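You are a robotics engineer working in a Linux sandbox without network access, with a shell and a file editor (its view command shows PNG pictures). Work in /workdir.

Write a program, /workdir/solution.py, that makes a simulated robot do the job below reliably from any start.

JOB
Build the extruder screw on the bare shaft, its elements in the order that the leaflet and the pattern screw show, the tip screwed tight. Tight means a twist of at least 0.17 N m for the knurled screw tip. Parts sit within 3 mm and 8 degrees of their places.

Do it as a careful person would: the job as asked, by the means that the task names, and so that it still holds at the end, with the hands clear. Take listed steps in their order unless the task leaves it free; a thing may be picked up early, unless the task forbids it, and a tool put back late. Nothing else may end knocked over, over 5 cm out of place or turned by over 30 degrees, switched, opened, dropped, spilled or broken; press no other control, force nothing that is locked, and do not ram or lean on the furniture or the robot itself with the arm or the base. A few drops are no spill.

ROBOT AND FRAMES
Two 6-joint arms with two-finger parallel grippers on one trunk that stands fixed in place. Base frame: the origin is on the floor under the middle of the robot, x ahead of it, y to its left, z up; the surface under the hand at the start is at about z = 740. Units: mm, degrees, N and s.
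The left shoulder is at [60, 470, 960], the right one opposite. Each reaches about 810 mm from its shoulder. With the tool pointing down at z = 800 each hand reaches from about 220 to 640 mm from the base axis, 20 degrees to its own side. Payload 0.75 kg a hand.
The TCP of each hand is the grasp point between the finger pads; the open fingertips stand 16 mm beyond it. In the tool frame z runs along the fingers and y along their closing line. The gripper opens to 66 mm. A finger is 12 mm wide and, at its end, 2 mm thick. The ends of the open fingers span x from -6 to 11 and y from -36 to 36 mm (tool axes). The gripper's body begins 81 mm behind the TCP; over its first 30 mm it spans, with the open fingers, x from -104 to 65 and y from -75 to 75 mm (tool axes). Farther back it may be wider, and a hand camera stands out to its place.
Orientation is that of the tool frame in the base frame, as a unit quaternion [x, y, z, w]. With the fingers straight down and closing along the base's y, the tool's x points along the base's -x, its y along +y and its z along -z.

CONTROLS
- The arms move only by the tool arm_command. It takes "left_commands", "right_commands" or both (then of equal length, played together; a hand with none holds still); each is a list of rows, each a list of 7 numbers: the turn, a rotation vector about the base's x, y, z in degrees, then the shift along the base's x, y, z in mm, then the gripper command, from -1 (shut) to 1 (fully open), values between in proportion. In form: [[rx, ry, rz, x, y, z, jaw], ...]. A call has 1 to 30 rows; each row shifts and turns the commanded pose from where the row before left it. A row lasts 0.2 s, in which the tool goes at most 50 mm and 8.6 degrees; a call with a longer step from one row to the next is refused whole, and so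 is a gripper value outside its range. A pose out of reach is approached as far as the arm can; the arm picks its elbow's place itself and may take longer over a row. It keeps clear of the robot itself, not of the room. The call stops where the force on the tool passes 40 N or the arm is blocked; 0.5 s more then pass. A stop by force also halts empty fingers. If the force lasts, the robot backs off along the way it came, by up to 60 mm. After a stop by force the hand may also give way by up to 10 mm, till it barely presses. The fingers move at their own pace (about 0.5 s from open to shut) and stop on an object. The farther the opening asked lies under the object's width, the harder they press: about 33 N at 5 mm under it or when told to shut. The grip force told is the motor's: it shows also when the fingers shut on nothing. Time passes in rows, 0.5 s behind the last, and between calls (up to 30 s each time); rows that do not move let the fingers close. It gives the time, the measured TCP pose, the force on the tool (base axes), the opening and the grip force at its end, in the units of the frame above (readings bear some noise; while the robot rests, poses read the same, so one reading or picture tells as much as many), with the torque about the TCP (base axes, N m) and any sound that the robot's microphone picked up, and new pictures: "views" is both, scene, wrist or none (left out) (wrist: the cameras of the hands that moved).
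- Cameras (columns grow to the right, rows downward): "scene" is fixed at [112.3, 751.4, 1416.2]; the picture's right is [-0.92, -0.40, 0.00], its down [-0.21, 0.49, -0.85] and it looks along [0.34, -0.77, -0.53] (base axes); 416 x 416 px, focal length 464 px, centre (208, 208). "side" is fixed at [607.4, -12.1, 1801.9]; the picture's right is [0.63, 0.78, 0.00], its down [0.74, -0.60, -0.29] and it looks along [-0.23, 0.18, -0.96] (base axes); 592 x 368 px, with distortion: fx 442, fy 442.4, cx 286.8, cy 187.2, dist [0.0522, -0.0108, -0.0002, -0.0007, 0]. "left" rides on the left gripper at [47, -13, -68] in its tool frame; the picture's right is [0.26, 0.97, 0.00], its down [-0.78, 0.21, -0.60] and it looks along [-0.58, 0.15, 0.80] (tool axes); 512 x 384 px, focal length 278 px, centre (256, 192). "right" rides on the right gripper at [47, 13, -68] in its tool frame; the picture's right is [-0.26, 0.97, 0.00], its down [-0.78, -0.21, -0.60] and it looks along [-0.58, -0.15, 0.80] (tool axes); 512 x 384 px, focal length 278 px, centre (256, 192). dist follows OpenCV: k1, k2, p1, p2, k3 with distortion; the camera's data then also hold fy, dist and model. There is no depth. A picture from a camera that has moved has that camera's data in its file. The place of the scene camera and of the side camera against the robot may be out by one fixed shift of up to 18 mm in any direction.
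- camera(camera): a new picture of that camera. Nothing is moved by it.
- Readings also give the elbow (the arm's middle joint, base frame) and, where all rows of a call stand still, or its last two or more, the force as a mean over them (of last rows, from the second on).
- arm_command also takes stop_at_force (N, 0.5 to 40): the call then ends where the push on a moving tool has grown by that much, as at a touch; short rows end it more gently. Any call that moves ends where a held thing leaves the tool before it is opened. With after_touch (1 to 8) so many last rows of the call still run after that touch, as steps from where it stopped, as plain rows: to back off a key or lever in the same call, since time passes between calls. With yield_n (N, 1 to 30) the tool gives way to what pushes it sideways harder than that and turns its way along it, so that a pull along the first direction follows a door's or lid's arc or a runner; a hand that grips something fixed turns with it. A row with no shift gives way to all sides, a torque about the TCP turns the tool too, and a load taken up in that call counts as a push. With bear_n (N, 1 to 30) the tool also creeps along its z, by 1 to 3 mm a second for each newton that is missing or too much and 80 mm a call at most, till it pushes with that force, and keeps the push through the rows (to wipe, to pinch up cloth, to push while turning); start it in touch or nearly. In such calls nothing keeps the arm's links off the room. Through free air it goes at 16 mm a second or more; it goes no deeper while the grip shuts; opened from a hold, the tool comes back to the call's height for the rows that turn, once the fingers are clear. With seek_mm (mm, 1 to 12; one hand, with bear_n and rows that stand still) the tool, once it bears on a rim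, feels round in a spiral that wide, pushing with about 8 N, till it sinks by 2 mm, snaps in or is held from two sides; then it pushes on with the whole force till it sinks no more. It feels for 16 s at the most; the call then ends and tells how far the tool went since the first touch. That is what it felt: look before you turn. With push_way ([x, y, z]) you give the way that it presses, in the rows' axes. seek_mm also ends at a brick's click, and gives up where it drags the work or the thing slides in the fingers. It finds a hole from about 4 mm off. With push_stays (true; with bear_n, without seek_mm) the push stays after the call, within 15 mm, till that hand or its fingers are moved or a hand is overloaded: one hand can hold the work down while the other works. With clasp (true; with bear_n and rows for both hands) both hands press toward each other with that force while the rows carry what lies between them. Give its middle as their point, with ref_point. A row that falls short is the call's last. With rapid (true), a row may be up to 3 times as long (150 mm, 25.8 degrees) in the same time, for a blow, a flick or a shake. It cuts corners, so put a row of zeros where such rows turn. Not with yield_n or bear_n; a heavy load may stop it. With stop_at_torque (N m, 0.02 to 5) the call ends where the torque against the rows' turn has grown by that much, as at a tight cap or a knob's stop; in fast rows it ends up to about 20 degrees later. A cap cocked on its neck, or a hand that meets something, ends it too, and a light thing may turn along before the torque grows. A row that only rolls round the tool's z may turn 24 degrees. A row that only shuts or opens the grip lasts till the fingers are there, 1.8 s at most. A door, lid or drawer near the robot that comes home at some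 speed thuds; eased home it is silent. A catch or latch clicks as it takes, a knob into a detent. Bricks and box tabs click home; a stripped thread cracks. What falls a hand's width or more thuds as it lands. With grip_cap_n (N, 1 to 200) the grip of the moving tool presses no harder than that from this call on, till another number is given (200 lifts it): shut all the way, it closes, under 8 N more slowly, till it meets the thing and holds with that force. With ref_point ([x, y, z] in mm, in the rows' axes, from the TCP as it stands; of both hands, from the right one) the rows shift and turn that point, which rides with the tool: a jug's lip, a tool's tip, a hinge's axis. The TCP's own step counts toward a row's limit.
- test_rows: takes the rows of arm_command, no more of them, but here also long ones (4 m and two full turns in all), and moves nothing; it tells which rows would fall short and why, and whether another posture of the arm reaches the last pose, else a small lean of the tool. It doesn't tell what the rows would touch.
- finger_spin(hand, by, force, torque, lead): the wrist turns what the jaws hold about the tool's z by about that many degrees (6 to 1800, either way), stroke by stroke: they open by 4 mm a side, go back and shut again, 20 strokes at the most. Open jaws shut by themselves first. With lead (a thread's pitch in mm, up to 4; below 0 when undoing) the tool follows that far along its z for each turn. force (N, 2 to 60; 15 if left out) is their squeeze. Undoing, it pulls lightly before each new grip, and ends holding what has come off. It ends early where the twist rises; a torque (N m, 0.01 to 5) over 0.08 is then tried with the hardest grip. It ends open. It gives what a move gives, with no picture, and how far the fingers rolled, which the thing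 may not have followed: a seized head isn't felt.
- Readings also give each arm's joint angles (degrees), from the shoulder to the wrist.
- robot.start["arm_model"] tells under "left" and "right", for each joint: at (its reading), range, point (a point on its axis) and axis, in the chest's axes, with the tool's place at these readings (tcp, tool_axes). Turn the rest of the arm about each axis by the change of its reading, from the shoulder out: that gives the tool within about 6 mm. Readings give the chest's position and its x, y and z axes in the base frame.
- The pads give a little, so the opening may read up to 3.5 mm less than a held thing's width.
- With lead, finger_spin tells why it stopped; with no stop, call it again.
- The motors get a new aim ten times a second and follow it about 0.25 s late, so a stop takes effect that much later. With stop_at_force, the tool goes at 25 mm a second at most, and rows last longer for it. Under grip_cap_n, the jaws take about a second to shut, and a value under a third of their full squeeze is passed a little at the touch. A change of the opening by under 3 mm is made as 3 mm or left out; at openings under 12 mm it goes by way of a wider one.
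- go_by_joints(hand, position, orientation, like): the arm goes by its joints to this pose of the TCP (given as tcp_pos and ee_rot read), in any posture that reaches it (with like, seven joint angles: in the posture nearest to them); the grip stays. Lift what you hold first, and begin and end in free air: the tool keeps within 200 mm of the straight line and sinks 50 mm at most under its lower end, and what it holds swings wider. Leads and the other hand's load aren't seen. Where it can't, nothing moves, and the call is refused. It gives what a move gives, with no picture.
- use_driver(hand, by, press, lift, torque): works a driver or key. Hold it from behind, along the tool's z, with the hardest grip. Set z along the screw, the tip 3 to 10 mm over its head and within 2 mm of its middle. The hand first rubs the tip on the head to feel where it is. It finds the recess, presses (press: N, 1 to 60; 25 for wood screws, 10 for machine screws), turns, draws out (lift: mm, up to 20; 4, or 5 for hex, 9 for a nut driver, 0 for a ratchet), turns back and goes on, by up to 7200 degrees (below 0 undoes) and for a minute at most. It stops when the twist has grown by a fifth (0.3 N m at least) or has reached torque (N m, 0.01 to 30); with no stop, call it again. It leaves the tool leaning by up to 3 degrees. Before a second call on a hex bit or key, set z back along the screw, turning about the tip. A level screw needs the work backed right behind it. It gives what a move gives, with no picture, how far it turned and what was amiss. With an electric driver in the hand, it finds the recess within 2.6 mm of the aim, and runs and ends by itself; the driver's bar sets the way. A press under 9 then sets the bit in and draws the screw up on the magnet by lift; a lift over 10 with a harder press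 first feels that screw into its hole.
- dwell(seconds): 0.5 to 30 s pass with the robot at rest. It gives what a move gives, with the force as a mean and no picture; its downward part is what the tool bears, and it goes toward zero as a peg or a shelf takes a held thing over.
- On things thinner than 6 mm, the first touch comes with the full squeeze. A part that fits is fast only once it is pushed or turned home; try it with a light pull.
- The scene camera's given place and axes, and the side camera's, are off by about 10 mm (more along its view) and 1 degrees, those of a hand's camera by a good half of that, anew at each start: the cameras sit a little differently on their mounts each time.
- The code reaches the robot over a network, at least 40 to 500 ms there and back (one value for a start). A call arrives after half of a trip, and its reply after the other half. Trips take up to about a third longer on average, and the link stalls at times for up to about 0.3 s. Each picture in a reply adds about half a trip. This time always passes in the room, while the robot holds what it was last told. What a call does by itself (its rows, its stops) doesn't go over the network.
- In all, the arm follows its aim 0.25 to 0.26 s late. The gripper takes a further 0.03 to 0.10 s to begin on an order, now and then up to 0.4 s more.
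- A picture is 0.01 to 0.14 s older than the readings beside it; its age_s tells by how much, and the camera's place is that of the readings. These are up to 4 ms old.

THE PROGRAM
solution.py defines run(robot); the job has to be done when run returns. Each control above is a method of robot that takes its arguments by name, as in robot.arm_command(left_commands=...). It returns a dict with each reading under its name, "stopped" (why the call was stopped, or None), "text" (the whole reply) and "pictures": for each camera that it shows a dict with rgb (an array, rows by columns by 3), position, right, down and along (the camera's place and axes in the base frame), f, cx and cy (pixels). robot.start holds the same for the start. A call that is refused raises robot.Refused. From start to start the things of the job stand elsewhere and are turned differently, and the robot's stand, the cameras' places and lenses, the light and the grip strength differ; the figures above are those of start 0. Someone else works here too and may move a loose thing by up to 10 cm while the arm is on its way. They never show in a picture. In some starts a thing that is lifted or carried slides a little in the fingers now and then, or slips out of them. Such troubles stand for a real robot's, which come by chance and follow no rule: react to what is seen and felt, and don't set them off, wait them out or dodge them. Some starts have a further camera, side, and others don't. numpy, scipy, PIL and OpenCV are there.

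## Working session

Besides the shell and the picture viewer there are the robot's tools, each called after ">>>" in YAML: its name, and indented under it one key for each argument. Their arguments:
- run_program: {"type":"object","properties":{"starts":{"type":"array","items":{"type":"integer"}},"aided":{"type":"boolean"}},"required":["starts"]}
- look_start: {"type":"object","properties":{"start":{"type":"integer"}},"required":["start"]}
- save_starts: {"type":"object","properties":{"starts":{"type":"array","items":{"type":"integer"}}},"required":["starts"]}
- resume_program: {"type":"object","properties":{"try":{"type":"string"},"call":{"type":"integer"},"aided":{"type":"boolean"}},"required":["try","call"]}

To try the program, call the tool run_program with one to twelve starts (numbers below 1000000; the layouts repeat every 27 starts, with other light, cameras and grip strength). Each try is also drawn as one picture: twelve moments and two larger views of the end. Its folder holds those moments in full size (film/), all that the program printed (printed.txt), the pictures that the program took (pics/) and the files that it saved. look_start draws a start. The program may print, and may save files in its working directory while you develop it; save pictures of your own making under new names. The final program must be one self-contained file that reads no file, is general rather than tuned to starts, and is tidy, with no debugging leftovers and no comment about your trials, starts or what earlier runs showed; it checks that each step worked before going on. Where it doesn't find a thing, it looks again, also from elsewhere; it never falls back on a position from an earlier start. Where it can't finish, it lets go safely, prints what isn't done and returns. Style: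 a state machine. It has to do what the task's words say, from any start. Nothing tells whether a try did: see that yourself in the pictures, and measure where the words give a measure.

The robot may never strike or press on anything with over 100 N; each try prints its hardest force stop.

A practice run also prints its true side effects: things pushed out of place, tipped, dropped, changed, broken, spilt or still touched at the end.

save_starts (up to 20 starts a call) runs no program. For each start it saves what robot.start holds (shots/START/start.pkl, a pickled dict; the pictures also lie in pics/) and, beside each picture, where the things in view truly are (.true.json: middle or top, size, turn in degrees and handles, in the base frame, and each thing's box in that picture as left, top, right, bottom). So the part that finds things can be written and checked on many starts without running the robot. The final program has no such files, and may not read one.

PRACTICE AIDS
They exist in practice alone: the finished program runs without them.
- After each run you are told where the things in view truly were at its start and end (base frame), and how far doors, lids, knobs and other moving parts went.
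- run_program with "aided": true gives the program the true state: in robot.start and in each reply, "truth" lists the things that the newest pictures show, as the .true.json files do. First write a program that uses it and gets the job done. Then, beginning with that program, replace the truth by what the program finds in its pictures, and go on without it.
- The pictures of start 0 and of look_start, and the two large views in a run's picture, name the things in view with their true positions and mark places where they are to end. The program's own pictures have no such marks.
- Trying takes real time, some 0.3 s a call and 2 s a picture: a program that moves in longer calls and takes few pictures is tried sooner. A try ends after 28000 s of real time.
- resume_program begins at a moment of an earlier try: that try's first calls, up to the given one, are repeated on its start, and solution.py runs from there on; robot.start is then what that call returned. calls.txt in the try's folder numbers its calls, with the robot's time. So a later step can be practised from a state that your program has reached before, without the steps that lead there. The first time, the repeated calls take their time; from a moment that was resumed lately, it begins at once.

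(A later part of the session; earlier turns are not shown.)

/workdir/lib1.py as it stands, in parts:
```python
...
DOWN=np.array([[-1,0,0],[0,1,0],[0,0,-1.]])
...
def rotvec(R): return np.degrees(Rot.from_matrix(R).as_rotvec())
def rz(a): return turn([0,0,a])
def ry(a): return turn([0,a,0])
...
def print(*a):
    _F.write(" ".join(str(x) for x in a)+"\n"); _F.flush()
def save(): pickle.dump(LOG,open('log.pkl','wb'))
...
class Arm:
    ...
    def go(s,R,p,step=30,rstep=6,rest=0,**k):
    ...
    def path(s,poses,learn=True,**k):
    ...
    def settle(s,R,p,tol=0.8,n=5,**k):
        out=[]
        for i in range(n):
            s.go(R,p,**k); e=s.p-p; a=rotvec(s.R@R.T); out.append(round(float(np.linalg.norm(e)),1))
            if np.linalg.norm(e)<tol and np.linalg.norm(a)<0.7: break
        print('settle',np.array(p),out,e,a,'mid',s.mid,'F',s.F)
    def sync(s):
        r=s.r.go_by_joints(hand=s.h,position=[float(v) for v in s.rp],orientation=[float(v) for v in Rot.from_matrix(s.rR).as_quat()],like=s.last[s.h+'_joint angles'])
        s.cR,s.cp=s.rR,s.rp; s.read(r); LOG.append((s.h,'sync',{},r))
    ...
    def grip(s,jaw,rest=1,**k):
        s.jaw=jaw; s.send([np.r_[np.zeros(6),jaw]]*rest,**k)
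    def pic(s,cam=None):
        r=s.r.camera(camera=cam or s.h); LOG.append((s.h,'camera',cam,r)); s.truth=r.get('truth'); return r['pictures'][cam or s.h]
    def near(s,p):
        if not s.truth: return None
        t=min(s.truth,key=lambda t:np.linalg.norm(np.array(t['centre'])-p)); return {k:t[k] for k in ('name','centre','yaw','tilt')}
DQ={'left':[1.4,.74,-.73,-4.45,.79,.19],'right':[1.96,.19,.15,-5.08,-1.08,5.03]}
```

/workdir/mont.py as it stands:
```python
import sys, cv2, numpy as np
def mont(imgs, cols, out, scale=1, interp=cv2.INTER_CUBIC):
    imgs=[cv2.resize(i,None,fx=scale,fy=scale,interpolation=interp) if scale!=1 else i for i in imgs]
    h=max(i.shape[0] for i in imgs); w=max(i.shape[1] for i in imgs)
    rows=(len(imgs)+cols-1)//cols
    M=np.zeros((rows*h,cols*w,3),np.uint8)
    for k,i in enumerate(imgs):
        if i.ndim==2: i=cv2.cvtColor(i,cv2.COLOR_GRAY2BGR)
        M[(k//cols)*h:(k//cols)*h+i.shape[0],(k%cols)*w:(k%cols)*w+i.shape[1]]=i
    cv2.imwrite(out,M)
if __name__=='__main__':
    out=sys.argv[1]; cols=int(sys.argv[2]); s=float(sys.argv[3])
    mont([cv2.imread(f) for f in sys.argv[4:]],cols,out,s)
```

```bash
cd /workdir
cat > ex11.py <<'E'
S=np.array([390,100.])
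def run(robot):
    L=Arm(robot,'left',DQ['left']); L.jaw=-1; A=Arm(robot,'right',DQ['right'])
    try:
        L.grip(0.4); L.sync(); L.go(L.R,L.p+[0,0,80]); L.go(DOWN,[300,300,1100]); L.go(ry(-40)@DOWN,[270,200,1020]); L.go(rz(-45)@ry(-55)@DOWN,[320,170,1000])
        A.sync(); A.grip(0.4); z=982.
        def pose(a,back=0):
            R=rz(60+a)@ry(-45)@DOWN
            return R,np.r_[S,z]-back*R[:,2]
        def see(t):
            A.pic('left'); n=A.near(A.p); print(t,'hand',round(a,1),'tip',n['yaw'],n['centre'][2],'T',A.T,'gap',A.gap,'p',A.p,'F',A.F,'q',A.q-A.aim)
        a=30
        A.go(*pose(a,60)); A.settle(*pose(a,30),n=2); A.pic(); A.pic('left')
        for k in range(5):
            a=30-k*3; A.goal=None; A.go(*pose(a)); A.settle(*pose(a),n=3); A.grip(-1); see('shut'); A.pic()
            p0=A.p.copy()
            for i in range(14):
                a-=4; A.path([pose(a)],learn=False); see('t')
                if np.linalg.norm(A.p-p0)>6: break
            A.grip(0.4); see('open'); A.goal=None
            for b in np.arange(a,30,6): A.go(*pose(b))
    finally: save()
E
cat lib1.py ex11.py > solution.py
```

```text
(no output)
```

>>> resume_program:
  try: "017_start0"
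  call: 245
  aided: true

```text
start 0: the program ran to its end; ended at 499 s after 248 calls; force stops 0; side effects: none; picture: runs/019_start0/film.png
truly, at the start (base frame, mm): feed element middle [485.0, 143.0, 752.0], turned -129.0 degrees; feed element middle [300.0, 29.0, 752.0], turned 28.0 degrees; metering element middle [443.0, 315.0, 748.0], turned -72.0 degrees; kneading block middle [337.0, 249.0, 750.0], turned 27.0 degrees; kneading block middle [227.0, 26.0, 750.0], turned 66.0 degrees; reverse element middle [366.0, -90.0, 746.0], turned 53.0 degrees; feed element middle [403.0, -23.0, 752.0], turned -144.0 degrees; metering element middle [404.0, 208.0, 748.0], turned -106.0 degrees; toothed mixer middle [258.0, 171.0, 747.0], turned 8.0 degrees; metering element middle [476.0, 37.0, 748.0], turned 91.0 degrees; metering element middle [533.0, 159.0, 748.0], turned -173.0 degrees; knurled screw tip middle [474.0, -197.0, 752.0], turned -162.0 degrees
truly, at the end (base frame, mm): feed element middle [485.0, 143.0, 752.0], turned -129.0 degrees; feed element middle [300.0, 29.0, 752.0], turned 28.0 degrees; metering element middle [443.0, 315.0, 748.0], turned -72.0 degrees; kneading block middle [337.0, 249.0, 750.0], turned 27.0 degrees; kneading block middle [227.0, 26.0, 750.0], turned 66.0 degrees; reverse element middle [366.0, -90.0, 746.0], turned 53.0 degrees; feed element middle [403.0, -23.0, 752.0], turned -144.0 degrees; metering element middle [404.0, 208.0, 748.0], turned -106.0 degrees; toothed mixer middle [258.0, 171.0, 747.0], turned 8.0 degrees; metering element middle [476.0, 37.0, 748.0], turned 91.0 degrees; metering element middle [533.0, 159.0, 748.0], turned -173.0 degrees; knurled screw tip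 middle [390.0, 100.0, 980.0], turned -176.0 degrees; leaflet middle [716.0, 162.0, 873.0], turned -89.0 degrees
```

```bash
cd /workdir && cat runs/019_start0/out.txt; ls runs/019_start0/pics | head -20
```

```text
settle [ 390.     78.79 1003.21] [1.5, 3.1] [2.72 1.46 0.28] [ 0.06 -0.29 -0.26] mid [ 0.07  1.24  0.3  -0.38  0.11  0.19] F [-10.7 -11.1  -2.2]
settle [390. 100. 982.] [2.2, 1.6, 0.4] [ 0.1   0.37 -0.2 ] [0.14 0.16 0.25] mid [-0.12  1.31  0.19  0.21  0.4  -0.41] F [10.8 13.1  1.6]
shut hand 30 tip -110.0 980.0 T [ 0.2   0.02 -0.15] gap 22.2 p [390.15 100.17 980.98] F [ 4.7  4.3 -0.2] q [-0.19  1.85  0.27  0.01  0.12 -0.19]
t hand 26 tip -114.0 980.0 T [-0.08  0.24  0.16] gap 22.2 p [390.32 100.21 980.84] F [13.2 14.7  2. ] q [-0.25  2.21 -0.36  0.24  0.67 -0.29]
t hand 22 tip -118.0 980.0 T [-0.1   0.27  0.14] gap 22.2 p [390.63 100.29 981.07] F [13.1 15.1  2.1] q [-0.25  2.03  0.06  0.45  0.09 -0.42]
t hand 18 tip -122.0 980.0 T [-0.16  0.26  0.13] gap 22.2 p [390.87 100.28 981.03] F [10.5 14.   1.9] q [-0.25  2.2  -0.35  0.12  0.52 -0.1 ]
t hand 14 tip -126.0 980.0 T [-0.13  0.18  0.12] gap 22.2 p [390.71 100.33 981.26] F [11.  13.7  1.8] q [-0.3   2.18 -0.3   0.46  0.52 -0.53]
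t hand 10 tip -131.0 980.0 T [-0.09  0.25  0.1 ] gap 22.2 p [390.94 100.2  981.15] F [ 9.8 13.9  0.7] q [-0.26  2.1  -0.09  0.18  0.21  0.05]
t hand 6 tip -134.0 980.0 T [-0.11  0.16  0.09] gap 22.2 p [391.02 100.13 981.16] F [11.3 16.6 -0.1] q [-0.36  2.11 -0.09  0.65  0.23 -0.69]
t hand 2 tip -139.0 980.0 T [-0.18  0.18  0.08] gap 22.2 p [391.3   99.9  981.14] F [10.7 16.7  1.6] q [-0.38  2.18 -0.29  0.51  0.53 -0.42]
t hand -2 tip -143.0 980.0 T [0.02 0.15 0.02] gap 22.2 p [391.33 100.13 981.29] F [ 9.3 13.8 -0.1] q [-0.36  2.09 -0.06  0.42  0.11 -0.26]
t hand -6 tip -146.0 980.0 T [ 0.28 -0.09  0.06] gap 22.1 p [391.22  99.81 981.07] F [-2.9 -7.9 -0.1] q [-0.46  0.51  1.08  0.8  -0.69 -0.85]
t hand -10 tip -150.0 980.0 T [ 0.3  -0.07  0.07] gap 22.1 p [391.18  99.79 981.11] F [-2.2 -6.3 -0.3] q [-0.43  0.41  1.33  0.4  -0.99 -0.46]
t hand -14 tip -154.0 980.0 T [ 0.24 -0.05  0.17] gap 22.1 p [391.51  99.65 981.1 ] F [-2.2 -7.   0.7] q [-0.5   0.4   1.32  0.47 -0.99 -0.71]
t hand -18 tip -158.0 980.0 T [ 0.31 -0.06  0.22] gap 22.1 p [391.5   99.62 981.03] F [-2.8 -7.4  0.7] q [-0.56  0.33  1.41  0.66 -1.09 -0.91]
t hand -22 tip -162.0 980.0 T [0.35 0.01 0.25] gap 22.1 p [391.69  99.53 981.04] F [ -2.7 -10.3  -0.7] q [-0.47  0.55  0.9   0.37 -0.37 -0.42]
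t hand -26 tip -165.0 980.0 T [ 0.26 -0.01  0.17] gap 22.1 p [391.86  99.37 980.93] F [ -3.1 -10.8   0.3] q [-0.48  0.34  1.43  0.03 -0.91 -0.04]
open hand -26 tip -165.0 980.0 T [ 0.13 -0.14  0.09] gap 46.1 p [387.51 101.02 981.13] F [ -6.4 -12.9  -2.5] q [ 0.05  0.59  0.76 -0.01  0.18  0.2 ]
settle [390. 100. 982.] [3.5, 1.7, 1.3] [-0.51  0.47  1.05] [ 0.04 -0.09  0.23] mid [ 0.05  1.75  0.09 -0.45  0.47  0.32] F [ 2.6  3.8 -4. ]
shut hand 27 tip -166.0 980.0 T [ 0.27 -0.02 -0.09] gap 21.9 p [390.32 100.41 985.23] F [ 2.5  4.9 -3.3] q [ 0.08  2.4   0.19 -0.5   0.46  0.17]
t hand 23 tip -168.0 980.0 T [-0.1   0.22  0.36] gap 21.9 p [390.37 100.24 985.34] F [12.7 15.1  0.7] q [-0.2   2.18 -0.1   0.42  0.34 -1.21]
t hand 19 tip -170.0 980.0 T [-0.05  0.24  0.35] gap 21.9 p [390.42 100.13 985.07] F [10.8 13.9  1.5] q [-0.14  2.13 -0.01  0.1   0.18 -0.83]
t hand 15 tip -173.0 980.0 T [-0.15  0.25  0.38] gap 21.9 p [390.59 100.25 984.96] F [12.2 14.6  1.4] q [-0.22  2.25 -0.2   0.42  0.38 -1.31]
t hand 11 tip -176.0 980.0 T [-0.09  0.27  0.38] gap 22.0 p [390.56  99.94 985.03] F [11.9 14.6  1. ] q [-0.28  2.18 -0.08  0.65  0.33 -1.59]
t hand 7 tip -176.0 980.0 T [-0.13  0.25  0.36] gap 21.9 p [390.79 100.42 985.09] F [12.9 17.4  0.7] q [-0.24  2.21 -0.09  0.49  0.09 -1.38]
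t hand 3 tip -176.0 980.0 T [-0.13  0.14  0.17] gap 21.4 p [391.63 101.13 985.29] F [13.6 20.3 -0.7] q [-0.26  2.34 -0.28  0.43 -0.1  -0.99]
t hand -1 tip -176.0 980.0 T [0.2  0.   0.24] gap 21.2 p [392.01 101.17 985.61] F [13.1 20.4 -1. ] q [-0.22  2.31 -0.24 -0.08 -0.26 -0.68]
t hand -5 tip -176.0 980.0 T [ 0.39 -0.1   0.2 ] gap 21.1 p [392.59 101.34 985.48] F [-0.8 -2.9  0.4] q [-0.27  1.02  0.26 -0.15 -0.46 -0.36]
t hand -9 tip -176.0 980.0 T [ 0.38 -0.12  0.31] gap 21.0 p [392.73 101.29 985.64] F [ 0.2 -2.  -0.5] q [-0.45  0.98  0.29  0.63 -0.57 -1.61]
t hand -13 tip -176.0 980.0 T [ 0.4  -0.19  0.41] gap 21.2 p [392.9  101.01 985.85] F [ 0.9 -2.1  0.6] q [-0.55  0.73  0.79  0.67 -1.22 -2.14]
t hand -17 tip -176.0 980.0 T [ 0.4  -0.13  0.49] gap 21.3 p [393.26 101.64 985.79] F [ 1.8 -2.7 -0.2] q [-0.5   0.88  0.51  0.27 -1.09 -1.79]
t hand -21 tip -176.0 980.0 T [ 0.35 -0.19  0.21] gap 20.9 p [394.13 101.32 985.91] F [3.3 0.7 0. ] q [-0.62  0.75  0.77  0.17 -1.47 -0.8 ]
t hand -25 tip -176.0 980.0 T [ 0.33 -0.15  0.3 ] gap 20.4 p [394.97 101.42 986.1 ] F [ 4.2  0.8 -0.1] q [-0.8   0.74  0.65  0.66 -1.56 -1.3 ]
t hand -29 tip -176.0 980.0 T [ 0.35 -0.32  0.34] gap 20.1 p [395.63 101.5  985.96] F [ 5.   0.2 -1.4] q [-0.73  0.77  0.72 -0.07 -1.63 -0.75]
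open hand -29 tip -176.0 980.0 T [ 0.15 -0.17  0.1 ] gap 46.0 p [388.51 101.57 983.67] F [-2.5 -6.4 -0.3] q [ 0.02  1.    0.22  0.03  0.25 -0.18]
settle [390. 100. 982.] [4.2, 0.8] [-0.14  0.54 -0.52] [ 0.09 -0.21  0.2 ] mid [ 0.12  1.62  0.52  0.01 -0.04 -0.07] F [ 6.2  7.3 -2.9]
shut hand 24 tip -176.0 980.0 T [ 0.27 -0.08 -0.15] gap 22.1 p [390.58  99.75 981.99] F [ 1.8  5.  -2.8] q [ 0.15  2.21  0.98  0.1  -0.2  -0.23]
t hand 20 tip -176.0 980.0 T [-0.12  0.26  0.31] gap 22.0 p [390.7 100.1 981.9] F [13.9 16.4 -1. ] q [-0.05  2.49 -0.16 -0.01  0.35 -0.9 ]
t hand 16 tip -176.0 980.0 T [-0.13  0.27  0.35] gap 22.0 p [390.55  99.21 981.94] F [11.4 15.4  0. ] q [-0.11  2.3   0.17  0.2   0.28 -0.9 ]
t hand 12 tip -176.0 980.0 T [-0.12  0.23  0.36] gap 22.0 p [390.64  99.79 982.02] F [11.3 16.2  0.1] q [-0.11  2.46 -0.13  0.24  0.47 -1.14]
t hand 8 tip -176.0 980.0 T [-0.06  0.27  0.37] gap 22.0 p [390.62 100.03 982.03] F [13.9 18.2  0. ] q [-0.09  2.48 -0.17  0.29  0.46 -1.62]
t hand 4 tip -176.0 980.0 T [-0.04  0.1   0.23] gap 21.9 p [390.97 100.66 982.32] F [12.6 20.2 -0.8] q [-0.12  2.44  0.04  0.56 -0.11 -1.63]
t hand 0 tip -176.0 980.0 T [ 0.28 -0.04  0.28] gap 21.6 p [391.46 100.73 982.32] F [10.1 15.2 -2.5] q [-0.01  2.47  0.02 -0.25 -0.22 -0.41]
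t hand -4 tip -176.0 980.0 T [ 0.4  -0.11  0.25] gap 21.4 p [391.68 100.86 982.58] F [ 0.7 -0.4 -2. ] q [-0.17  1.04  0.76  0.46 -0.68 -1.22]
t hand -8 tip -176.0 980.0 T [ 0.42 -0.12  0.31] gap 21.3 p [392.63 101.05 982.82] F [-1.  -3.2 -1.4] q [-0.11  1.24  0.35 -0.19 -0.34 -0.42]
t hand -12 tip -176.0 980.0 T [ 0.43 -0.13  0.41] gap 21.3 p [392.74 101.02 983.06] F [ 1.1 -0.8 -1.7] q [-0.27  1.09  0.63  0.44 -0.78 -1.53]
t hand -16 tip -176.0 980.0 T [ 0.41 -0.1   0.46] gap 21.4 p [393.22 101.42 982.74] F [ 2.5 -2.4 -1.9] q [-0.33  1.26  0.33  0.6  -0.64 -1.77]
t hand -20 tip -176.0 980.0 T [ 0.37 -0.16  0.33] gap 21.3 p [393.7  101.33 983.14] F [ 3.1  0.7 -2.4] q [-0.34  0.97  1.02 -0.07 -1.53 -1.29]
t hand -24 tip -176.0 980.0 T [ 0.44 -0.12  0.31] gap 20.6 p [394.62 101.28 983.18] F [ 4.   1.1 -2. ] q [-0.49  1.01  0.89  0.25 -1.54 -0.95]
t hand -28 tip -176.0 980.0 T [ 0.47 -0.08  0.37] gap 20.1 p [395.66 101.44 983.36] F [ 5.2  0.5 -2.9] q [-0.56  0.99  0.99  0.   -1.84 -0.35]
t hand -32 tip -176.0 980.0 T [ 0.23 -0.18  0.11] gap 20.2 p [395.96 100.88 983.42] F [ 4.6  0.1 -2.1] q [-0.53  0.97  0.98 -0.22 -1.63  0.43]
open hand -32 tip -176.0 980.0 T [ 0.21 -0.13  0.1 ] gap 46.1 p [390.11  99.42 981.45] F [ -4.7 -10.9  -3.2] q [ 0.08  1.    0.87 -0.29  0.05  0.43]
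settle [390. 100. 982.] [1.2, 3.9, 4.0] [1.04 1.19 3.71] [ 0.62 -0.09  0.12] mid [ 0.01  1.53  0.34 -0.06  0.38 -0.04] F [-5.4 -5.9 -0.9]
shut hand 21 tip -176.0 980.0 T [-0.11  0.23  0.23] gap 21.8 p [391.08 101.72 986.13] F [-2.  -2.7  0.1] q [ 0.16  0.8   0.76 -0.08  0.27 -0.11]
t hand 17 tip -176.0 980.0 T [-0.07  0.19  0.26] gap 21.9 p [390.92 101.36 986.27] F [13.1 17.9  1.2] q [-0.06  2.01 -0.08  0.05 -0.07 -0.62]
t hand 13 tip -176.0 980.0 T [-0.12  0.24  0.33] gap 21.9 p [390.81 100.71 986.31] F [13.2 16.1  1.5] q [-0.13  1.94  0.01  0.21  0.07 -1.03]
t hand 9 tip -176.0 980.0 T [-0.17  0.21  0.35] gap 21.8 p [390.87 100.83 986.38] F [11.8 14.8  1.7] q [-0.18  1.97 -0.04  0.41  0.08 -1.32]
t hand 5 tip -176.0 980.0 T [-0.16  0.13  0.12] gap 21.4 p [391.61 101.15 986.36] F [12.9 17.7  0.6] q [-0.15  2.05 -0.13 -0.02 -0.08 -0.45]
t hand 1 tip -176.0 980.0 T [-0.08  0.21  0.25] gap 21.0 p [392.18 101.65 986.34] F [13.4 19.7  0.5] q [-0.16  2.18 -0.31 -0.15 -0.11 -0.25]
t hand -3 tip -176.0 980.0 T [0.09 0.07 0.24] gap 20.9 p [392.4  101.79 986.63] F [3.9 3.  0. ] q [-0.3   0.78  0.38  0.42 -0.49 -1.13]
t hand -7 tip -176.0 980.0 T [ 0.33 -0.22  0.33] gap 20.8 p [392.96 101.85 986.68] F [2.2 0.5 0.7] q [-0.26  0.73  0.6  -0.28 -0.9  -0.68]
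t hand -11 tip -176.0 980.0 T [ 0.21 -0.11  0.29] gap 21.1 p [393.02 101.47 986.46] F [ 0.2 -2.3 -0.2] q [-0.37  0.75  0.48  0.21 -0.64 -1.5 ]
t hand -15 tip -176.0 980.0 T [ 0.41 -0.14  0.45] gap 21.2 p [393.23 101.28 986.6 ] F [ 3.  -0.6  0.5] q [-0.4   0.58  0.87 -0.12 -1.11 -1.21]
t hand -19 tip -176.0 980.0 T [ 0.29 -0.1   0.38] gap 21.1 p [393.86 101.57 986.72] F [ 1.7 -2.7  0.6] q [-0.48  0.81  0.29  0.26 -0.61 -1.52]
t hand -23 tip -176.0 980.0 T [ 0.35 -0.12  0.31] gap 20.5 p [394.64 101.37 986.82] F [ 3.3 -0.9 -0.4] q [-0.58  0.55  0.89 -0.05 -1.4  -0.67]
t hand -27 tip -176.0 980.0 T [ 0.32 -0.15  0.31] gap 20.1 p [395.54 101.63 986.83] F [ 3.1 -0.8  0.3] q [-0.71  0.71  0.49  0.36 -1.2  -1.03]
t hand -31 tip -176.0 980.0 T [ 0.35 -0.09  0.42] gap 19.9 p [396.2  101.61 987.01] F [ 4.8 -0.3 -0.3] q [-0.71  0.45  1.13 -0.31 -1.91 -0.45]
t hand -35 tip -176.0 980.0 T [ 0.25 -0.1   0.25] gap 19.9 p [396.86 101.22 986.99] F [ 3.9 -1.5 -0.4] q [-0.76  0.54  0.89 -0.23 -1.59 -0.8 ]
open hand -35 tip -176.0 980.0 T [ 0.1  -0.13  0.12] gap 45.9 p [387.69 101.84 985.02] F [-3.4 -7.1 -1.1] q [ 0.19  0.54  0.9  -0.38 -0.1   0.09]
settle [390. 100. 982.] [1.2, 2.0, 2.1] [-1.18  0.42  1.64] [0.05 0.11 0.15] mid [ 0.06  1.37  0.18 -0.39  0.3   0.48] F [ -7.8 -10.8  -1.8]
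shut hand 18 tip -176.0 980.0 T [-0.33  0.06  0.09] gap 21.9 p [390.4   99.53 983.37] F [ 0.8 -0.2  1.7] q [-0.1   0.69  0.59 -0.13  0.11 -0.1 ]
t hand 14 tip -176.0 980.0 T [-0.11  0.25  0.38] gap 21.9 p [390.86 100.02 983.5 ] F [11.5 14.7  2.3] q [-0.29  2.01 -0.15  0.7   0.34 -1.49]
t hand 10 tip -176.0 980.0 T [-0.17  0.25  0.35] gap 21.9 p [390.62 100.31 983.34] F [12.1 14.   2.5] q [-0.23  2.13 -0.45  0.39  0.64 -1.54]
t hand 6 tip -176.0 980.0 T [-0.1   0.2   0.36] gap 21.8 p [390.92 100.89 983.53] F [13.2 16.4  1.4] q [-0.26  2.14 -0.39  0.69  0.29 -1.59]
t hand 2 tip -176.0 980.0 T [-0.11  0.19  0.18] gap 21.4 p [391.81 101.21 983.52] F [13.2 20.4  0.4] q [-0.12  2.14 -0.26 -0.34 -0.22 -0.11]
t hand -2 tip -176.0 980.0 T [0.02 0.14 0.23] gap 21.1 p [392.11 101.58 983.89] F [13.4 20.9 -2.3] q [-0.19  2.18 -0.36 -0.11 -0.28 -0.66]
t hand -6 tip -176.0 980.0 T [ 0.41 -0.11  0.24] gap 21.1 p [392.35 101.52 983.78] F [ 0.4 -0.1  0. ] q [-0.21  0.65  0.73 -0.39 -1.14 -0.39]
t hand -10 tip -176.0 980.0 T [ 0.43 -0.15  0.31] gap 21.1 p [392.92 101.13 983.93] F [ 1.6 -1.2  0.5] q [-0.42  0.7   0.47  0.4  -0.8  -1.51]
t hand -14 tip -176.0 980.0 T [ 0.29 -0.06  0.39] gap 21.2 p [392.96 101.3  983.9 ] F [ 2.3  0.3 -0.7] q [-0.37  0.78  0.29  0.1  -0.62 -1.5 ]
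t hand -18 tip -176.0 980.0 T [ 0.38 -0.24  0.47] gap 21.3 p [393.69 101.46 984.15] F [ 2.1  0.1 -0.3] q [-0.48  0.64  0.65 -0.02 -1.28 -1.54]
t hand -22 tip -176.0 980.0 T [ 0.34 -0.17  0.28] gap 20.7 p [394.37 101.45 984.11] F [ 3.1  0.8 -0.1] q [-0.61  0.64  0.59  0.29 -1.35 -0.97]
t hand -26 tip -176.0 980.0 T [ 0.32 -0.12  0.29] gap 20.2 p [395.22 101.86 984.09] F [3.8 0.2 0.1] q [-0.67  0.84  0.17  0.37 -1.13 -0.98]
t hand -30 tip -176.0 980.0 T [ 0.35 -0.07  0.35] gap 20.0 p [395.92 101.57 984.13] F [ 4.8  1.1 -0.7] q [-0.62  0.69  0.6  -0.46 -1.52 -0.24]
t hand -34 tip -176.0 980.0 T [ 0.27 -0.12  0.15] gap 20.1 p [396.38 100.9  984.3 ] F [ 4.1 -0.5  0.2] q [-0.69  0.64  0.57 -0.3  -1.34  0.15]
open hand -34 tip -176.0 980.0 T [ 0.18 -0.17  0.13] gap 46.1 p [388.06 101.84 982.17] F [ 0.3 -1.2  0. ] q [ 0.13  0.62  0.66 -0.34 -0.21  0.27]
298_right.json
298_right.png
299_left.json
299_left.png
306_left.json
306_left.png
307_right.json
307_right.png
309_left.json
309_left.png
311_left.json
311_left.png
313_left.json
313_left.png
315_left.json
315_left.png
317_left.json
317_left.png
319_left.json
319_left.png
```

```bash
cd /workdir
python -c "
import pickle
L=pickle.load(open('runs/010_start0/log.pkl','rb'))
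for h,rows,k,r in L:
    if 'sound' in r or 'thud' in r.get('text',''): print(h,r.get('sound'),r['clock'])
print(len(L))
D=pickle.load(open('layouts.pkl','rb')); print(type(D), len(D)); print(D[0] if isinstance(D,list) else list(D.items())[0])
" | cut -c1-1500; cat t12.py | head -40; cat shots/0/pics/*scene.true.json | head -c 1200; ls shots/0/pics runs/005_start*/pics | head -40
```

```text
103
<class 'dict'> 27
(0, [{'name': 'feed element', 'centre': [485.0, 143.0, 752.0], 'size': [25.0, 25.0, 24.0], 'yaw': -129.0, 'tilt': 0, 'foot_top_z': [740.0, 764.0], 'box': [180, 117, 196, 136]}, {'name': 'feed element', 'centre': [300.0, 29.0, 752.0], 'size': [25.0, 25.0, 24.0], 'yaw': 28.0, 'tilt': 0, 'foot_top_z': [740.0, 764.0]}, {'name': 'metering element', 'centre': [443.0, 315.0, 748.0], 'size': [25.0, 25.0, 16.0], 'yaw': -72.0, 'tilt': 0, 'foot_top_z': [740.0, 756.0], 'box': [286, 117, 303, 132]}, {'name': 'kneading block', 'centre': [337.0, 249.0, 750.0], 'size': [25.0, 25.0, 20.0], 'yaw': 27.0, 'tilt': 0, 'foot_top_z': [740.0, 760.0], 'box': [267, 34, 286, 58]}, {'name': 'kneading block', 'centre': [227.0, 26.0, 750.0], 'size': [25.0, 25.0, 20.0], 'yaw': 66.0, 'tilt': 0, 'foot_top_z': [740.0, 760.0]}, {'name': 'reverse element', 'centre': [366.0, -90.0, 746.0], 'size': [25.0, 25.0, 12.0], 'yaw': 53.0, 'tilt': 0, 'foot_top_z': [740.0, 752.0], 'box': [0, 0, 19, 7]}, {'name': 'feed element', 'centre': [403.0, -23.0, 752.0], 'size': [25.0, 25.0, 24.0], 'yaw': -144.0, 'tilt': 0, 'foot_top_z': [740.0, 764.0], 'box': [54, 32, 81, 57]}, {'name': 'metering element', 'centre': [404.0, 208.0, 748.0], 'size': [25.0, 25.0, 16.0], 'yaw': -106.0, 'tilt': 0, 'foot_top_z': [740.0, 756.0], 'box': [228, 78, 245, 96]}, {'name': 'toothed mixer', 'centre': [258.0, 171.0, 747.0], 'size': [25.0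, 25.0, 14.0], 'yaw': 8.0, 'tilt': 0, 'foot_top_z': [740.0, 754.0]}, {'name': 'metering element', 'centre': [476.0, 
import json,glob,pickle,numpy as np,cv2
np.set_printoptions(precision=0,suppress=True,linewidth=200)
ALL=pickle.load(open('layouts.pkl','rb'))
for s in range(27):
    d=pickle.load(open(f'shots/{s}/start.pkl','rb'))
    out=[]
    C=np.array([t['centre'][:2] for t in ALL[s] if 'leaf' not in t['name']]).mean(0)
    for cam,p in d['pictures'].items():
        rgb=p['rgb'].astype(np.float32)+8; b=(rgb[...,2]/rgb[...,0]>1.8)&(rgb[...,2]>25)
        v,u=np.nonzero(b); r=np.array(p['along'])+np.outer((u-p['cx'])/p['f'],p['right'])+np.outer((v-p['cy'])/p['f'],p['down'])
        P=(p['position']+r*((750-p['position'][2])/r[:,2:]))[:,:2]
        P=P[np.linalg.norm(P-C,axis=1)<140]
        if len(P)>30: out.append(np.median(P,0))
    S=np.median(out,0) if out else C*np.nan
    sh=np.array([d['arm_model'][h]['point'][1] for h in('left','right')])+d['chest position']
    print(s,sh[0],sh[1],S,np.linalg.norm(sh[:,:2]-S,axis=1),d['left_tcp_pos'],d['right_tcp_pos'],list(d['pictures']))
{"time_s": 0.0, "things": [{"name": "feed element", "centre": [485.0, 143.0, 752.0], "size": [25.0, 25.0, 24.0], "yaw": -129.0, "tilt": 0, "foot_top_z": [740.0, 764.0], "box": [146, 282, 159, 297]}, {"name": "feed element", "centre": [300.0, 29.0, 752.0], "size": [25.0, 25.0, 24.0], "yaw": 28.0, "tilt": 0, "foot_top_z": [740.0, 764.0], "box": [250, 271, 263, 285]}, {"name": "metering element", "centre": [443.0, 315.0, 748.0], "size": [25.0, 25.0, 16.0], "yaw": -72.0, "tilt": 0, "foot_top_z": [740.0, 756.0], "box": [118, 351, 134, 369]}, {"name": "kneading block", "centre": [337.0, 249.0, 750.0], "size": [25.0, 25.0, 20.0], "yaw": 27.0, "tilt": 0, "foot_top_z": [740.0, 760.0], "box": [190,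 343, 205, 358]}, {"name": "kneading block", "centre": [227.0, 26.0, 750.0], "size": [25.0, 25.0, 20.0], "yaw": 66.0, "tilt": 0, "foot_top_z": [740.0, 760.0], "box": [284, 280, 297, 295]}, {"name": "reverse element", "centre": [366.0, -90.0, 746.0], "size": [25.0, 25.0, 12.0], "yaw": 53.0, "tilt": 0, "foot_top_z": [740.0, 752.0], "box": [239, 238, 250, 246]}, {"name": "feed element", "centre": [403.0, -23.0, 752.0], "size": [25.0, 25.0, 24.0], "yaw": -144.0, "tilt": 0, "foot_top_z": [740.0, 764.0],runs/005_start0/pics:
000_left.json
000_left.png
000_right.json
000_right.png
000_scene.json
000_scene.png
000_side.json
000_side.png
006_left.json
006_left.png
009_left.json
009_left.png
011_left.json
011_left.png
013_left.json
013_left.png
016_left.json
016_left.png
020_left.json
020_left.png
025_left.json
025_left.png
029_left.json
029_left.png
033_left.json
033_left.png
036_left.json
036_left.png
039_left.json
039_left.png
043_left.json
043_left.png
046_left.json
046_left.png
051_left.json
051_left.png
054_left.json
054_left.png
059_right.json
```

```bash
cd /workdir && python mont.py tmp/m.png 4 0.8 $(for i in 1 2 3 4 5 6 7 8 9 10 11 12; do ls shots/$i/pics/*scene.png; done)
```

```text
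(no output)
```

View /workdir/tmp/m.png

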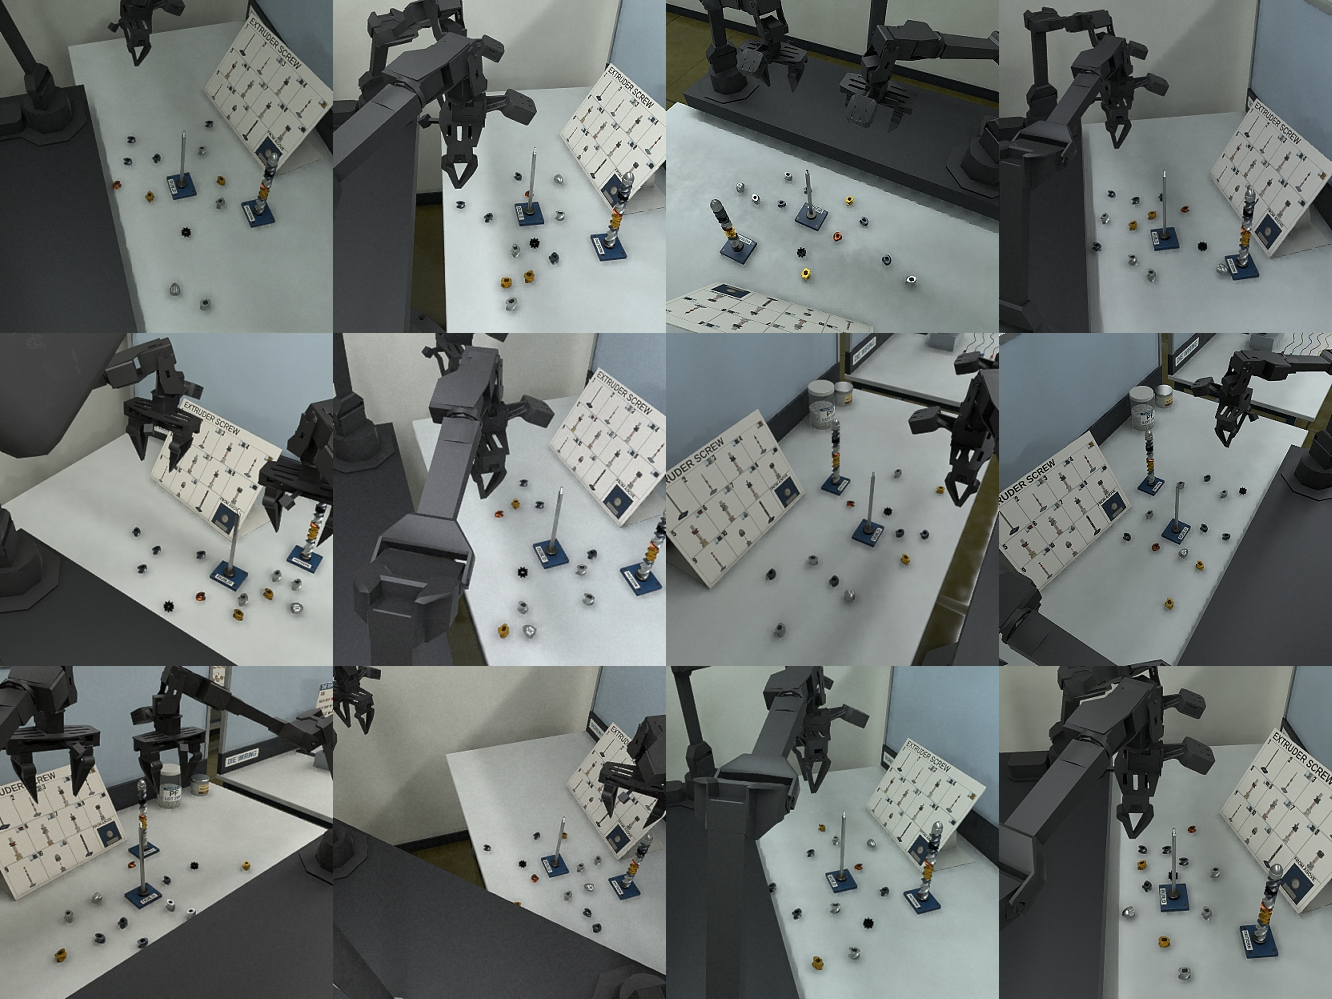

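```bash
cd /workdir && python -c "
import pickle,numpy as np
np.set_printoptions(precision=2,suppress=True,linewidth=200)
for s in (0,10):
  d=pickle.load(open(f'shots/{s}/start.pkl','rb'))
  if s==0: print([k for k in d]); print(d['text'][:1500])
  for h in ('left','right')[:2 if s==0 else 1]:
    m=d['arm_model'][h]
    print(h,{k:v for k,v in m.items()})
D=pickle.load(open('layouts.pkl','rb'))
for s in range(27):
    l=[t for t in D[s] if 'leaf' in t['name']]
    print(s,[(t['centre'],t['yaw']) for t in l], end='; ')
"; cat runs/015_start0/out.txt 2>/dev/null| head -5; grep -rl "robot's body" runs/*/out.txt runs/*/printed.txt runs/*/calls.txt 2>/dev/null | head
```

```text
['stopped', 'text', 'clock', 'left_tcp_pos', 'left_ee_rot', 'left_wrist_force', 'left_torque', 'left_finger_gap', 'left_grip_force', 'left_joint angles', 'left_elbow', 'right_tcp_pos', 'right_ee_rot', 'right_wrist_force', 'right_torque', 'right_finger_gap', 'right_grip_force', 'right_joint angles', 'right_elbow', 'chest position', 'chest axes', 'pictures', 'arm_model']
clock: 0.0
left_tcp_pos: [302.9, 182.9, 1117.4]
left_ee_rot: [0.002, 1.0, 0.005, -0.004]
left_wrist_force: [-0.3, -1.3, 0.4]
left_torque: [0.04, 0.01, 0.0]
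left_finger_gap: 66.0
left_grip_force: 0.0
left_joint angles: [49.8, 5.1, 0.0, 72.6, 0.0, 103.1, 49.6]
left_elbow: [116.0, 404.2, 1253.9]
right_tcp_pos: [283.9, -52.0, 1116.6]
right_ee_rot: [-0.003, 1.0, -0.006, -0.004]
right_wrist_force: [-0.8, 1.6, 0.7]
right_torque: [-0.02, 0.05, 0.01]
right_finger_gap: 66.0
right_grip_force: 0.1
right_joint angles: [61.8, 31.6, 0.0, 32.3, 0.2, 117.0, 61.5]
right_elbow: [158.0, -287.2, 1184.1]
chest position: [-0.0, 0.0, 959.9]
chest axes: [[1.0, 0.0, 0.0], [0.0, 1.0, 0.0], [0.0, 0.0, 1.0]]
left {'at': [49.76, 5.1, 0.0, 72.63, 0.04, 103.13, 49.55], 'range': [[-175.0, 175.0], [-104.0, 70.0], [0.0, 0.0], [2.0, 178.0], [-175.0, 175.0], [-105.0, 126.0], [-175.0, 175.0]], 'point': [[60.0, 470.0, -48.0], [60.0, 470.0, 0.0], [60.0, 470.0, 0.0], [115.6, 404.3, 293.5], [241.8, 255.2, 336.0], [304.9, 180.6, 357.2], [303.8, 181.7, 252.5]], 'axis': [[0.0, 0.0, -1.0], [0.7634, 0.646, 0.0], [0.0, 0.0, 0.0], [0.7634, 0.646, 0.0], [-0.6312, 0.7459, -0.2124], [0.7635, 0.6458, -0.0007], [0.0103, -0.0111, 0.9999]], 'slides': [False, False, False, False, False, False, False], 'tcp': [302.9, 182.8, 157.5], 'tool_axes': [[-1.0, 0.0029, 0.0095], [0.0031, 0.9999, 0.0111], [-0.0095, 0.0111, -0.9999]]}
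right {'at': [61.76, 31.63, 0.0, 32.27, 0.16, 117.02, 61.5], 'range': [[-175.0, 175.0], [-104.0, 70.0], [0.0, 0.0], [2.0, 178.0], [-175.0, 175.0], [-105.0, 126.0], [-175.0, 175.0]], 'point': [[60.0, -470.0, -48.1], [60.0, -470.0, 0.0], [60.0, -470.0, 0.0], [158.4, -286.7, 224.2], [243.4, -128.5, 312.2], [285.9, -49.4, 356.2], [284.9, -50.7, 251.5]], 'axis': [[0.0, 0.0, 1.0], [-0.881, 0.4732, 0.0], [0.0, 0.0, 0.0], [-0.881, 0.4732, 0.0], [0.4249, 0.7911, 0.4399], [-0.8815, 0.4721, 0.0025], [-0.0098, -0.013, -0.9999]], 'slides': [False, False, False, False, False, False, False], 'tcp': [284.0, -52.0, 156.5], 'tool_axes': [[-0.9999, -0.0049, 0.0091], [-0.005, 0.9999, -0.0129], [-0.009, -0.0129, -0.9999]]}
left {'at': [0.16, -19.15, 0.0, 90.94, -0.02, 108.89, 0.06], 'range': [[-175.0, 175.0], [-104.0, 70.0], [0.0, 0.0], [2.0, 178.0], [-175.0, 175.0], [-105.0, 126.0], [-175.0, 175.0]], 'point': [[60.0, 470.0, -48.1], [60.0, 470.0, 0.0], [60.0, 470.0, 0.0], [17.8, 470.1, 302.9], [207.8, 469.6, 365.5], [302.8, 469.3, 396.7], [301.6, 469.4, 292.0]], 'axis': [[0.0, 0.0, -1.0], [0.0028, 1.0, 0.0], [0.0, 0.0, 0.0], [0.0028, 1.0, 0.0], [-0.9499, 0.0026, -0.3127], [0.0026, 1.0, 0.0003], [0.0116, -0.0004, 0.9999]], 'slides': [False, False, False, False, False, False, False], 'tcp': [300.5, 469.4, 197.0], 'tool_axes': [[-0.9999, 0.0007, 0.0108], [0.0007, 1.0, 0.0004], [-0.0108, 0.0004, -0.9999]]}
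0 []; 1 []; 2 []; 3 []; 4 []; 5 []; 6 []; 7 []; 8 []; 9 []; 10 []; 11 []; 12 []; 13 []; 14 []; 15 []; 16 []; 17 []; 18 []; 19 []; 20 []; 21 [([665.0, 265.0, 873.0], -89.0)]; 22 []; 23 []; 24 []; 25 []; 26 []; open 143.8 p [386.72 104.22 985.25] r [  0.76  -0.06 109.57] gap 32.5 F [-0.3  0.3  1.9] T [ 0.04 -0.05  0.03] | None |  |  ['left_mean force', 'right_mean force']
{'name': 'knurled screw tip', 'centre': [390.0, 100.0, 986.0], 'yaw': -176.0, 'tilt': 0}
shut 144.9 p [387.51 104.62 985.05] r [  0.76  -0.07 109.63] gap 22.2 F [ 3.  -1.3  5.8] T [ 0.27  0.05 -0.03] | None |  |  ['left_mean force', 'right_mean force']
turn 90 149.5 p [392.59 102.53 984.06] r [-0.92 -0.4  19.52] gap 22.2 F [-7.1  6.9 15.8] T [ 0.44  0.18 -0.02] | None |  |  []
turn 180 153.8 p [391.31  95.5  979.96] r [ -1.04   0.8  -69.58] gap 22.0 F [-12.2  12.2  13. ] T [ 0.12 -0.04  0.07] | None |  |  []
runs/013_start0/out.txt
```

```bash
cd /workdir && grep "robot's body" runs/013_start0/out.txt | cut -c1-400; cat > ex12.py <<'E'
import time
def run(robot):
    A=Arm(robot,'left',np.zeros(6)); B=Arm(robot,'right',np.zeros(6)); B.sync(); A.sync()
    B.go(DOWN,[300,-450,1100])
    first=True
    for y in (0,150,300):
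      for name,R in (('down',DOWN),('rz45',rz(45)@DOWN),('rz90',rz(90)@DOWN),('rz-90',rz(-90)@DOWN),('rz-170',rz(-170)@DOWN),('back20',ry(20)@DOWN),('back30rz180',ry(30)@rz(-179)@DOWN)):
        rows=[np.r_[rotvec(R@A.cR.T),np.array([300,y,1050])-A.cp,1],np.r_[0,0,0,0,0,759-1050,1]]+[np.r_[0,0,0,-6,0,0,1]]*28
        t=time.time(); r=robot.test_rows(left_commands=[[float(v) for v in r] for r in rows])
        if first: print(r.keys(), r['text'],time.time()-t); first=False
        print(y,name,r['text'][:200].replace('\n',' | '))
E
cat lib1.py ex12.py > solution.py
```

```text
!! stopped in row 5 (left hand): the force on the tool passed its limit at 40 N (the readings are from after the stop) (hand on the other arm); the commanded pose is now the measured one ["left hand out of reach, approached as far as the arm can: row 4 (row 4: the arm would meet the robot's body; short by 3.0 mm and 0.0 degrees)"]
!! None ["left hand out of reach, approached as far as the arm can: row 5 (row 5: the arm would meet the robot's body; short by 7.0 mm and 1.0 degrees)"]
!! None ["left hand out of reach, approached as far as the arm can: row 1 (row 1: the arm would meet the robot's body; short by 39.0 mm and 5.0 degrees)"]
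!! None ["left hand out of reach, approached as far as the arm can: row 1 (row 1: the arm would meet the robot's body; short by 35.0 mm and 7.0 degrees)"]
!! None ["left hand out of reach, approached as far as the arm can: row 1 (row 1: the arm would meet the robot's body; short by 21.0 mm and 5.0 degrees)"]
!! None ["left hand out of reach, approached as far as the arm can: row 1 (row 1: the arm would meet the robot's body; short by 23.0 mm and 5.0 degrees)"]
!! None ["left hand out of reach, approached as far as the arm can: row 1 (row 1: the arm would meet the robot's body; short by 24.0 mm and 5.0 degrees)"]
!! None ["left hand out of reach, approached as far as the arm can: row 1 (row 1: the arm would meet the robot's body; short by 23.0 mm and 5.0 degrees)"]
!! None ["left hand out of reach, approached as far as the arm can: row 1 (row 1: the arm would meet the robot's body; short by 24.0 mm and 5.0 degrees)"]
!! None ["left hand out of reach, approached as far as the arm can: row 1 (row 1: the arm would meet the robot's body; short by 23.0 mm and 5.0 degrees)"]
!! None ["left hand out of reach, approached as far as the arm can: row 1 (row 1: the arm would meet the robot's body; short by 23.0 mm and 5.0 degrees)"]
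!! None ["left hand out of reach, approached as far as the arm can: row 1 (row 1: the arm would meet the robot's body; short by 25.0 mm and 4.0 degrees)"]
!! None ["left hand out of reach, approached as far as the arm can: row 1 (row 1: the arm would meet the robot's body; short by 25.0 mm and 4.0 degrees)"]
!! None ["left hand out of reach, approached as far as the arm can: row 1 (row 1: the arm would meet the robot's body; short by 25.0 mm and 4.0 degrees)"]
!! None ["left hand out of reach, approached as far as the arm can: row 1 (row 1: the arm would meet the robot's body; short by 25.0 mm and 4.0 degrees)"]
!! None ["left hand out of reach, approached as far as the arm can: row 1 (row 1: the arm would meet the robot's body; short by 25.0 mm and 4.0 degrees)"]
!! None ["left hand out of reach, approached as far as the arm can: row 1 (row 1: the arm would meet the robot's body; short by 25.0 mm and 5.0 degrees)"]
!! None ["left hand out of reach, approached as far as the arm can: row 1 (row 1: the arm would meet the robot's body; short by 25.0 mm and 5.0 degrees)"]
!! None ["left hand out of reach, approached as far as the arm can: row 1 (row 1: the arm would meet the robot's body; short by 25.0 mm and 5.0 degrees)"]
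!! None ["left hand out of reach, approached as far as the arm can: row 1 (row 1: the arm would meet the robot's body; short by 25.0 mm and 5.0 degrees)"]
!! None ["left hand out of reach, approached as far as the arm can: row 1 (row 1: the arm would meet the robot's body; short by 25.0 mm and 5.0 degrees)"]
```

>>> run_program:
  starts: [0]
  aided: true

```text
start 0: the program ran to its end; ended at 7 s after 24 calls; force stops 0; side effects: none; picture: runs/020_start0/film.png
truly, at the start (base frame, mm): feed element middle [485.0, 143.0, 752.0], turned -129.0 degrees; feed element middle [300.0, 29.0, 752.0], turned 28.0 degrees; metering element middle [443.0, 315.0, 748.0], turned -72.0 degrees; kneading block middle [337.0, 249.0, 750.0], turned 27.0 degrees; kneading block middle [227.0, 26.0, 750.0], turned 66.0 degrees; reverse element middle [366.0, -90.0, 746.0], turned 53.0 degrees; feed element middle [403.0, -23.0, 752.0], turned -144.0 degrees; metering element middle [404.0, 208.0, 748.0], turned -106.0 degrees; toothed mixer middle [258.0, 171.0, 747.0], turned 8.0 degrees; metering element middle [476.0, 37.0, 748.0], turned 91.0 degrees; metering element middle [533.0, 159.0, 748.0], turned -173.0 degrees; knurled screw tip middle [474.0, -197.0, 752.0], turned -162.0 degrees
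truly, at the end (base frame, mm): feed element middle [485.0, 143.0, 752.0], turned -129.0 degrees; feed element middle [300.0, 29.0, 752.0], turned 28.0 degrees; metering element middle [443.0, 315.0, 748.0], turned -72.0 degrees; kneading block middle [337.0, 249.0, 750.0], turned 27.0 degrees; kneading block middle [227.0, 26.0, 750.0], turned 66.0 degrees; reverse element middle [366.0, -90.0, 746.0], turned 53.0 degrees; feed element middle [403.0, -23.0, 752.0], turned -144.0 degrees; metering element middle [404.0, 208.0, 748.0], turned -106.0 degrees; toothed mixer middle [258.0, 171.0, 747.0], turned 8.0 degrees; metering element middle [476.0, 37.0, 748.0], turned 91.0 degrees; metering element middle [533.0, 159.0, 748.0], turned -173.0 degrees; knurled screw tip middle [474.0, -197.0, 752.0], turned -162.0 degrees
```

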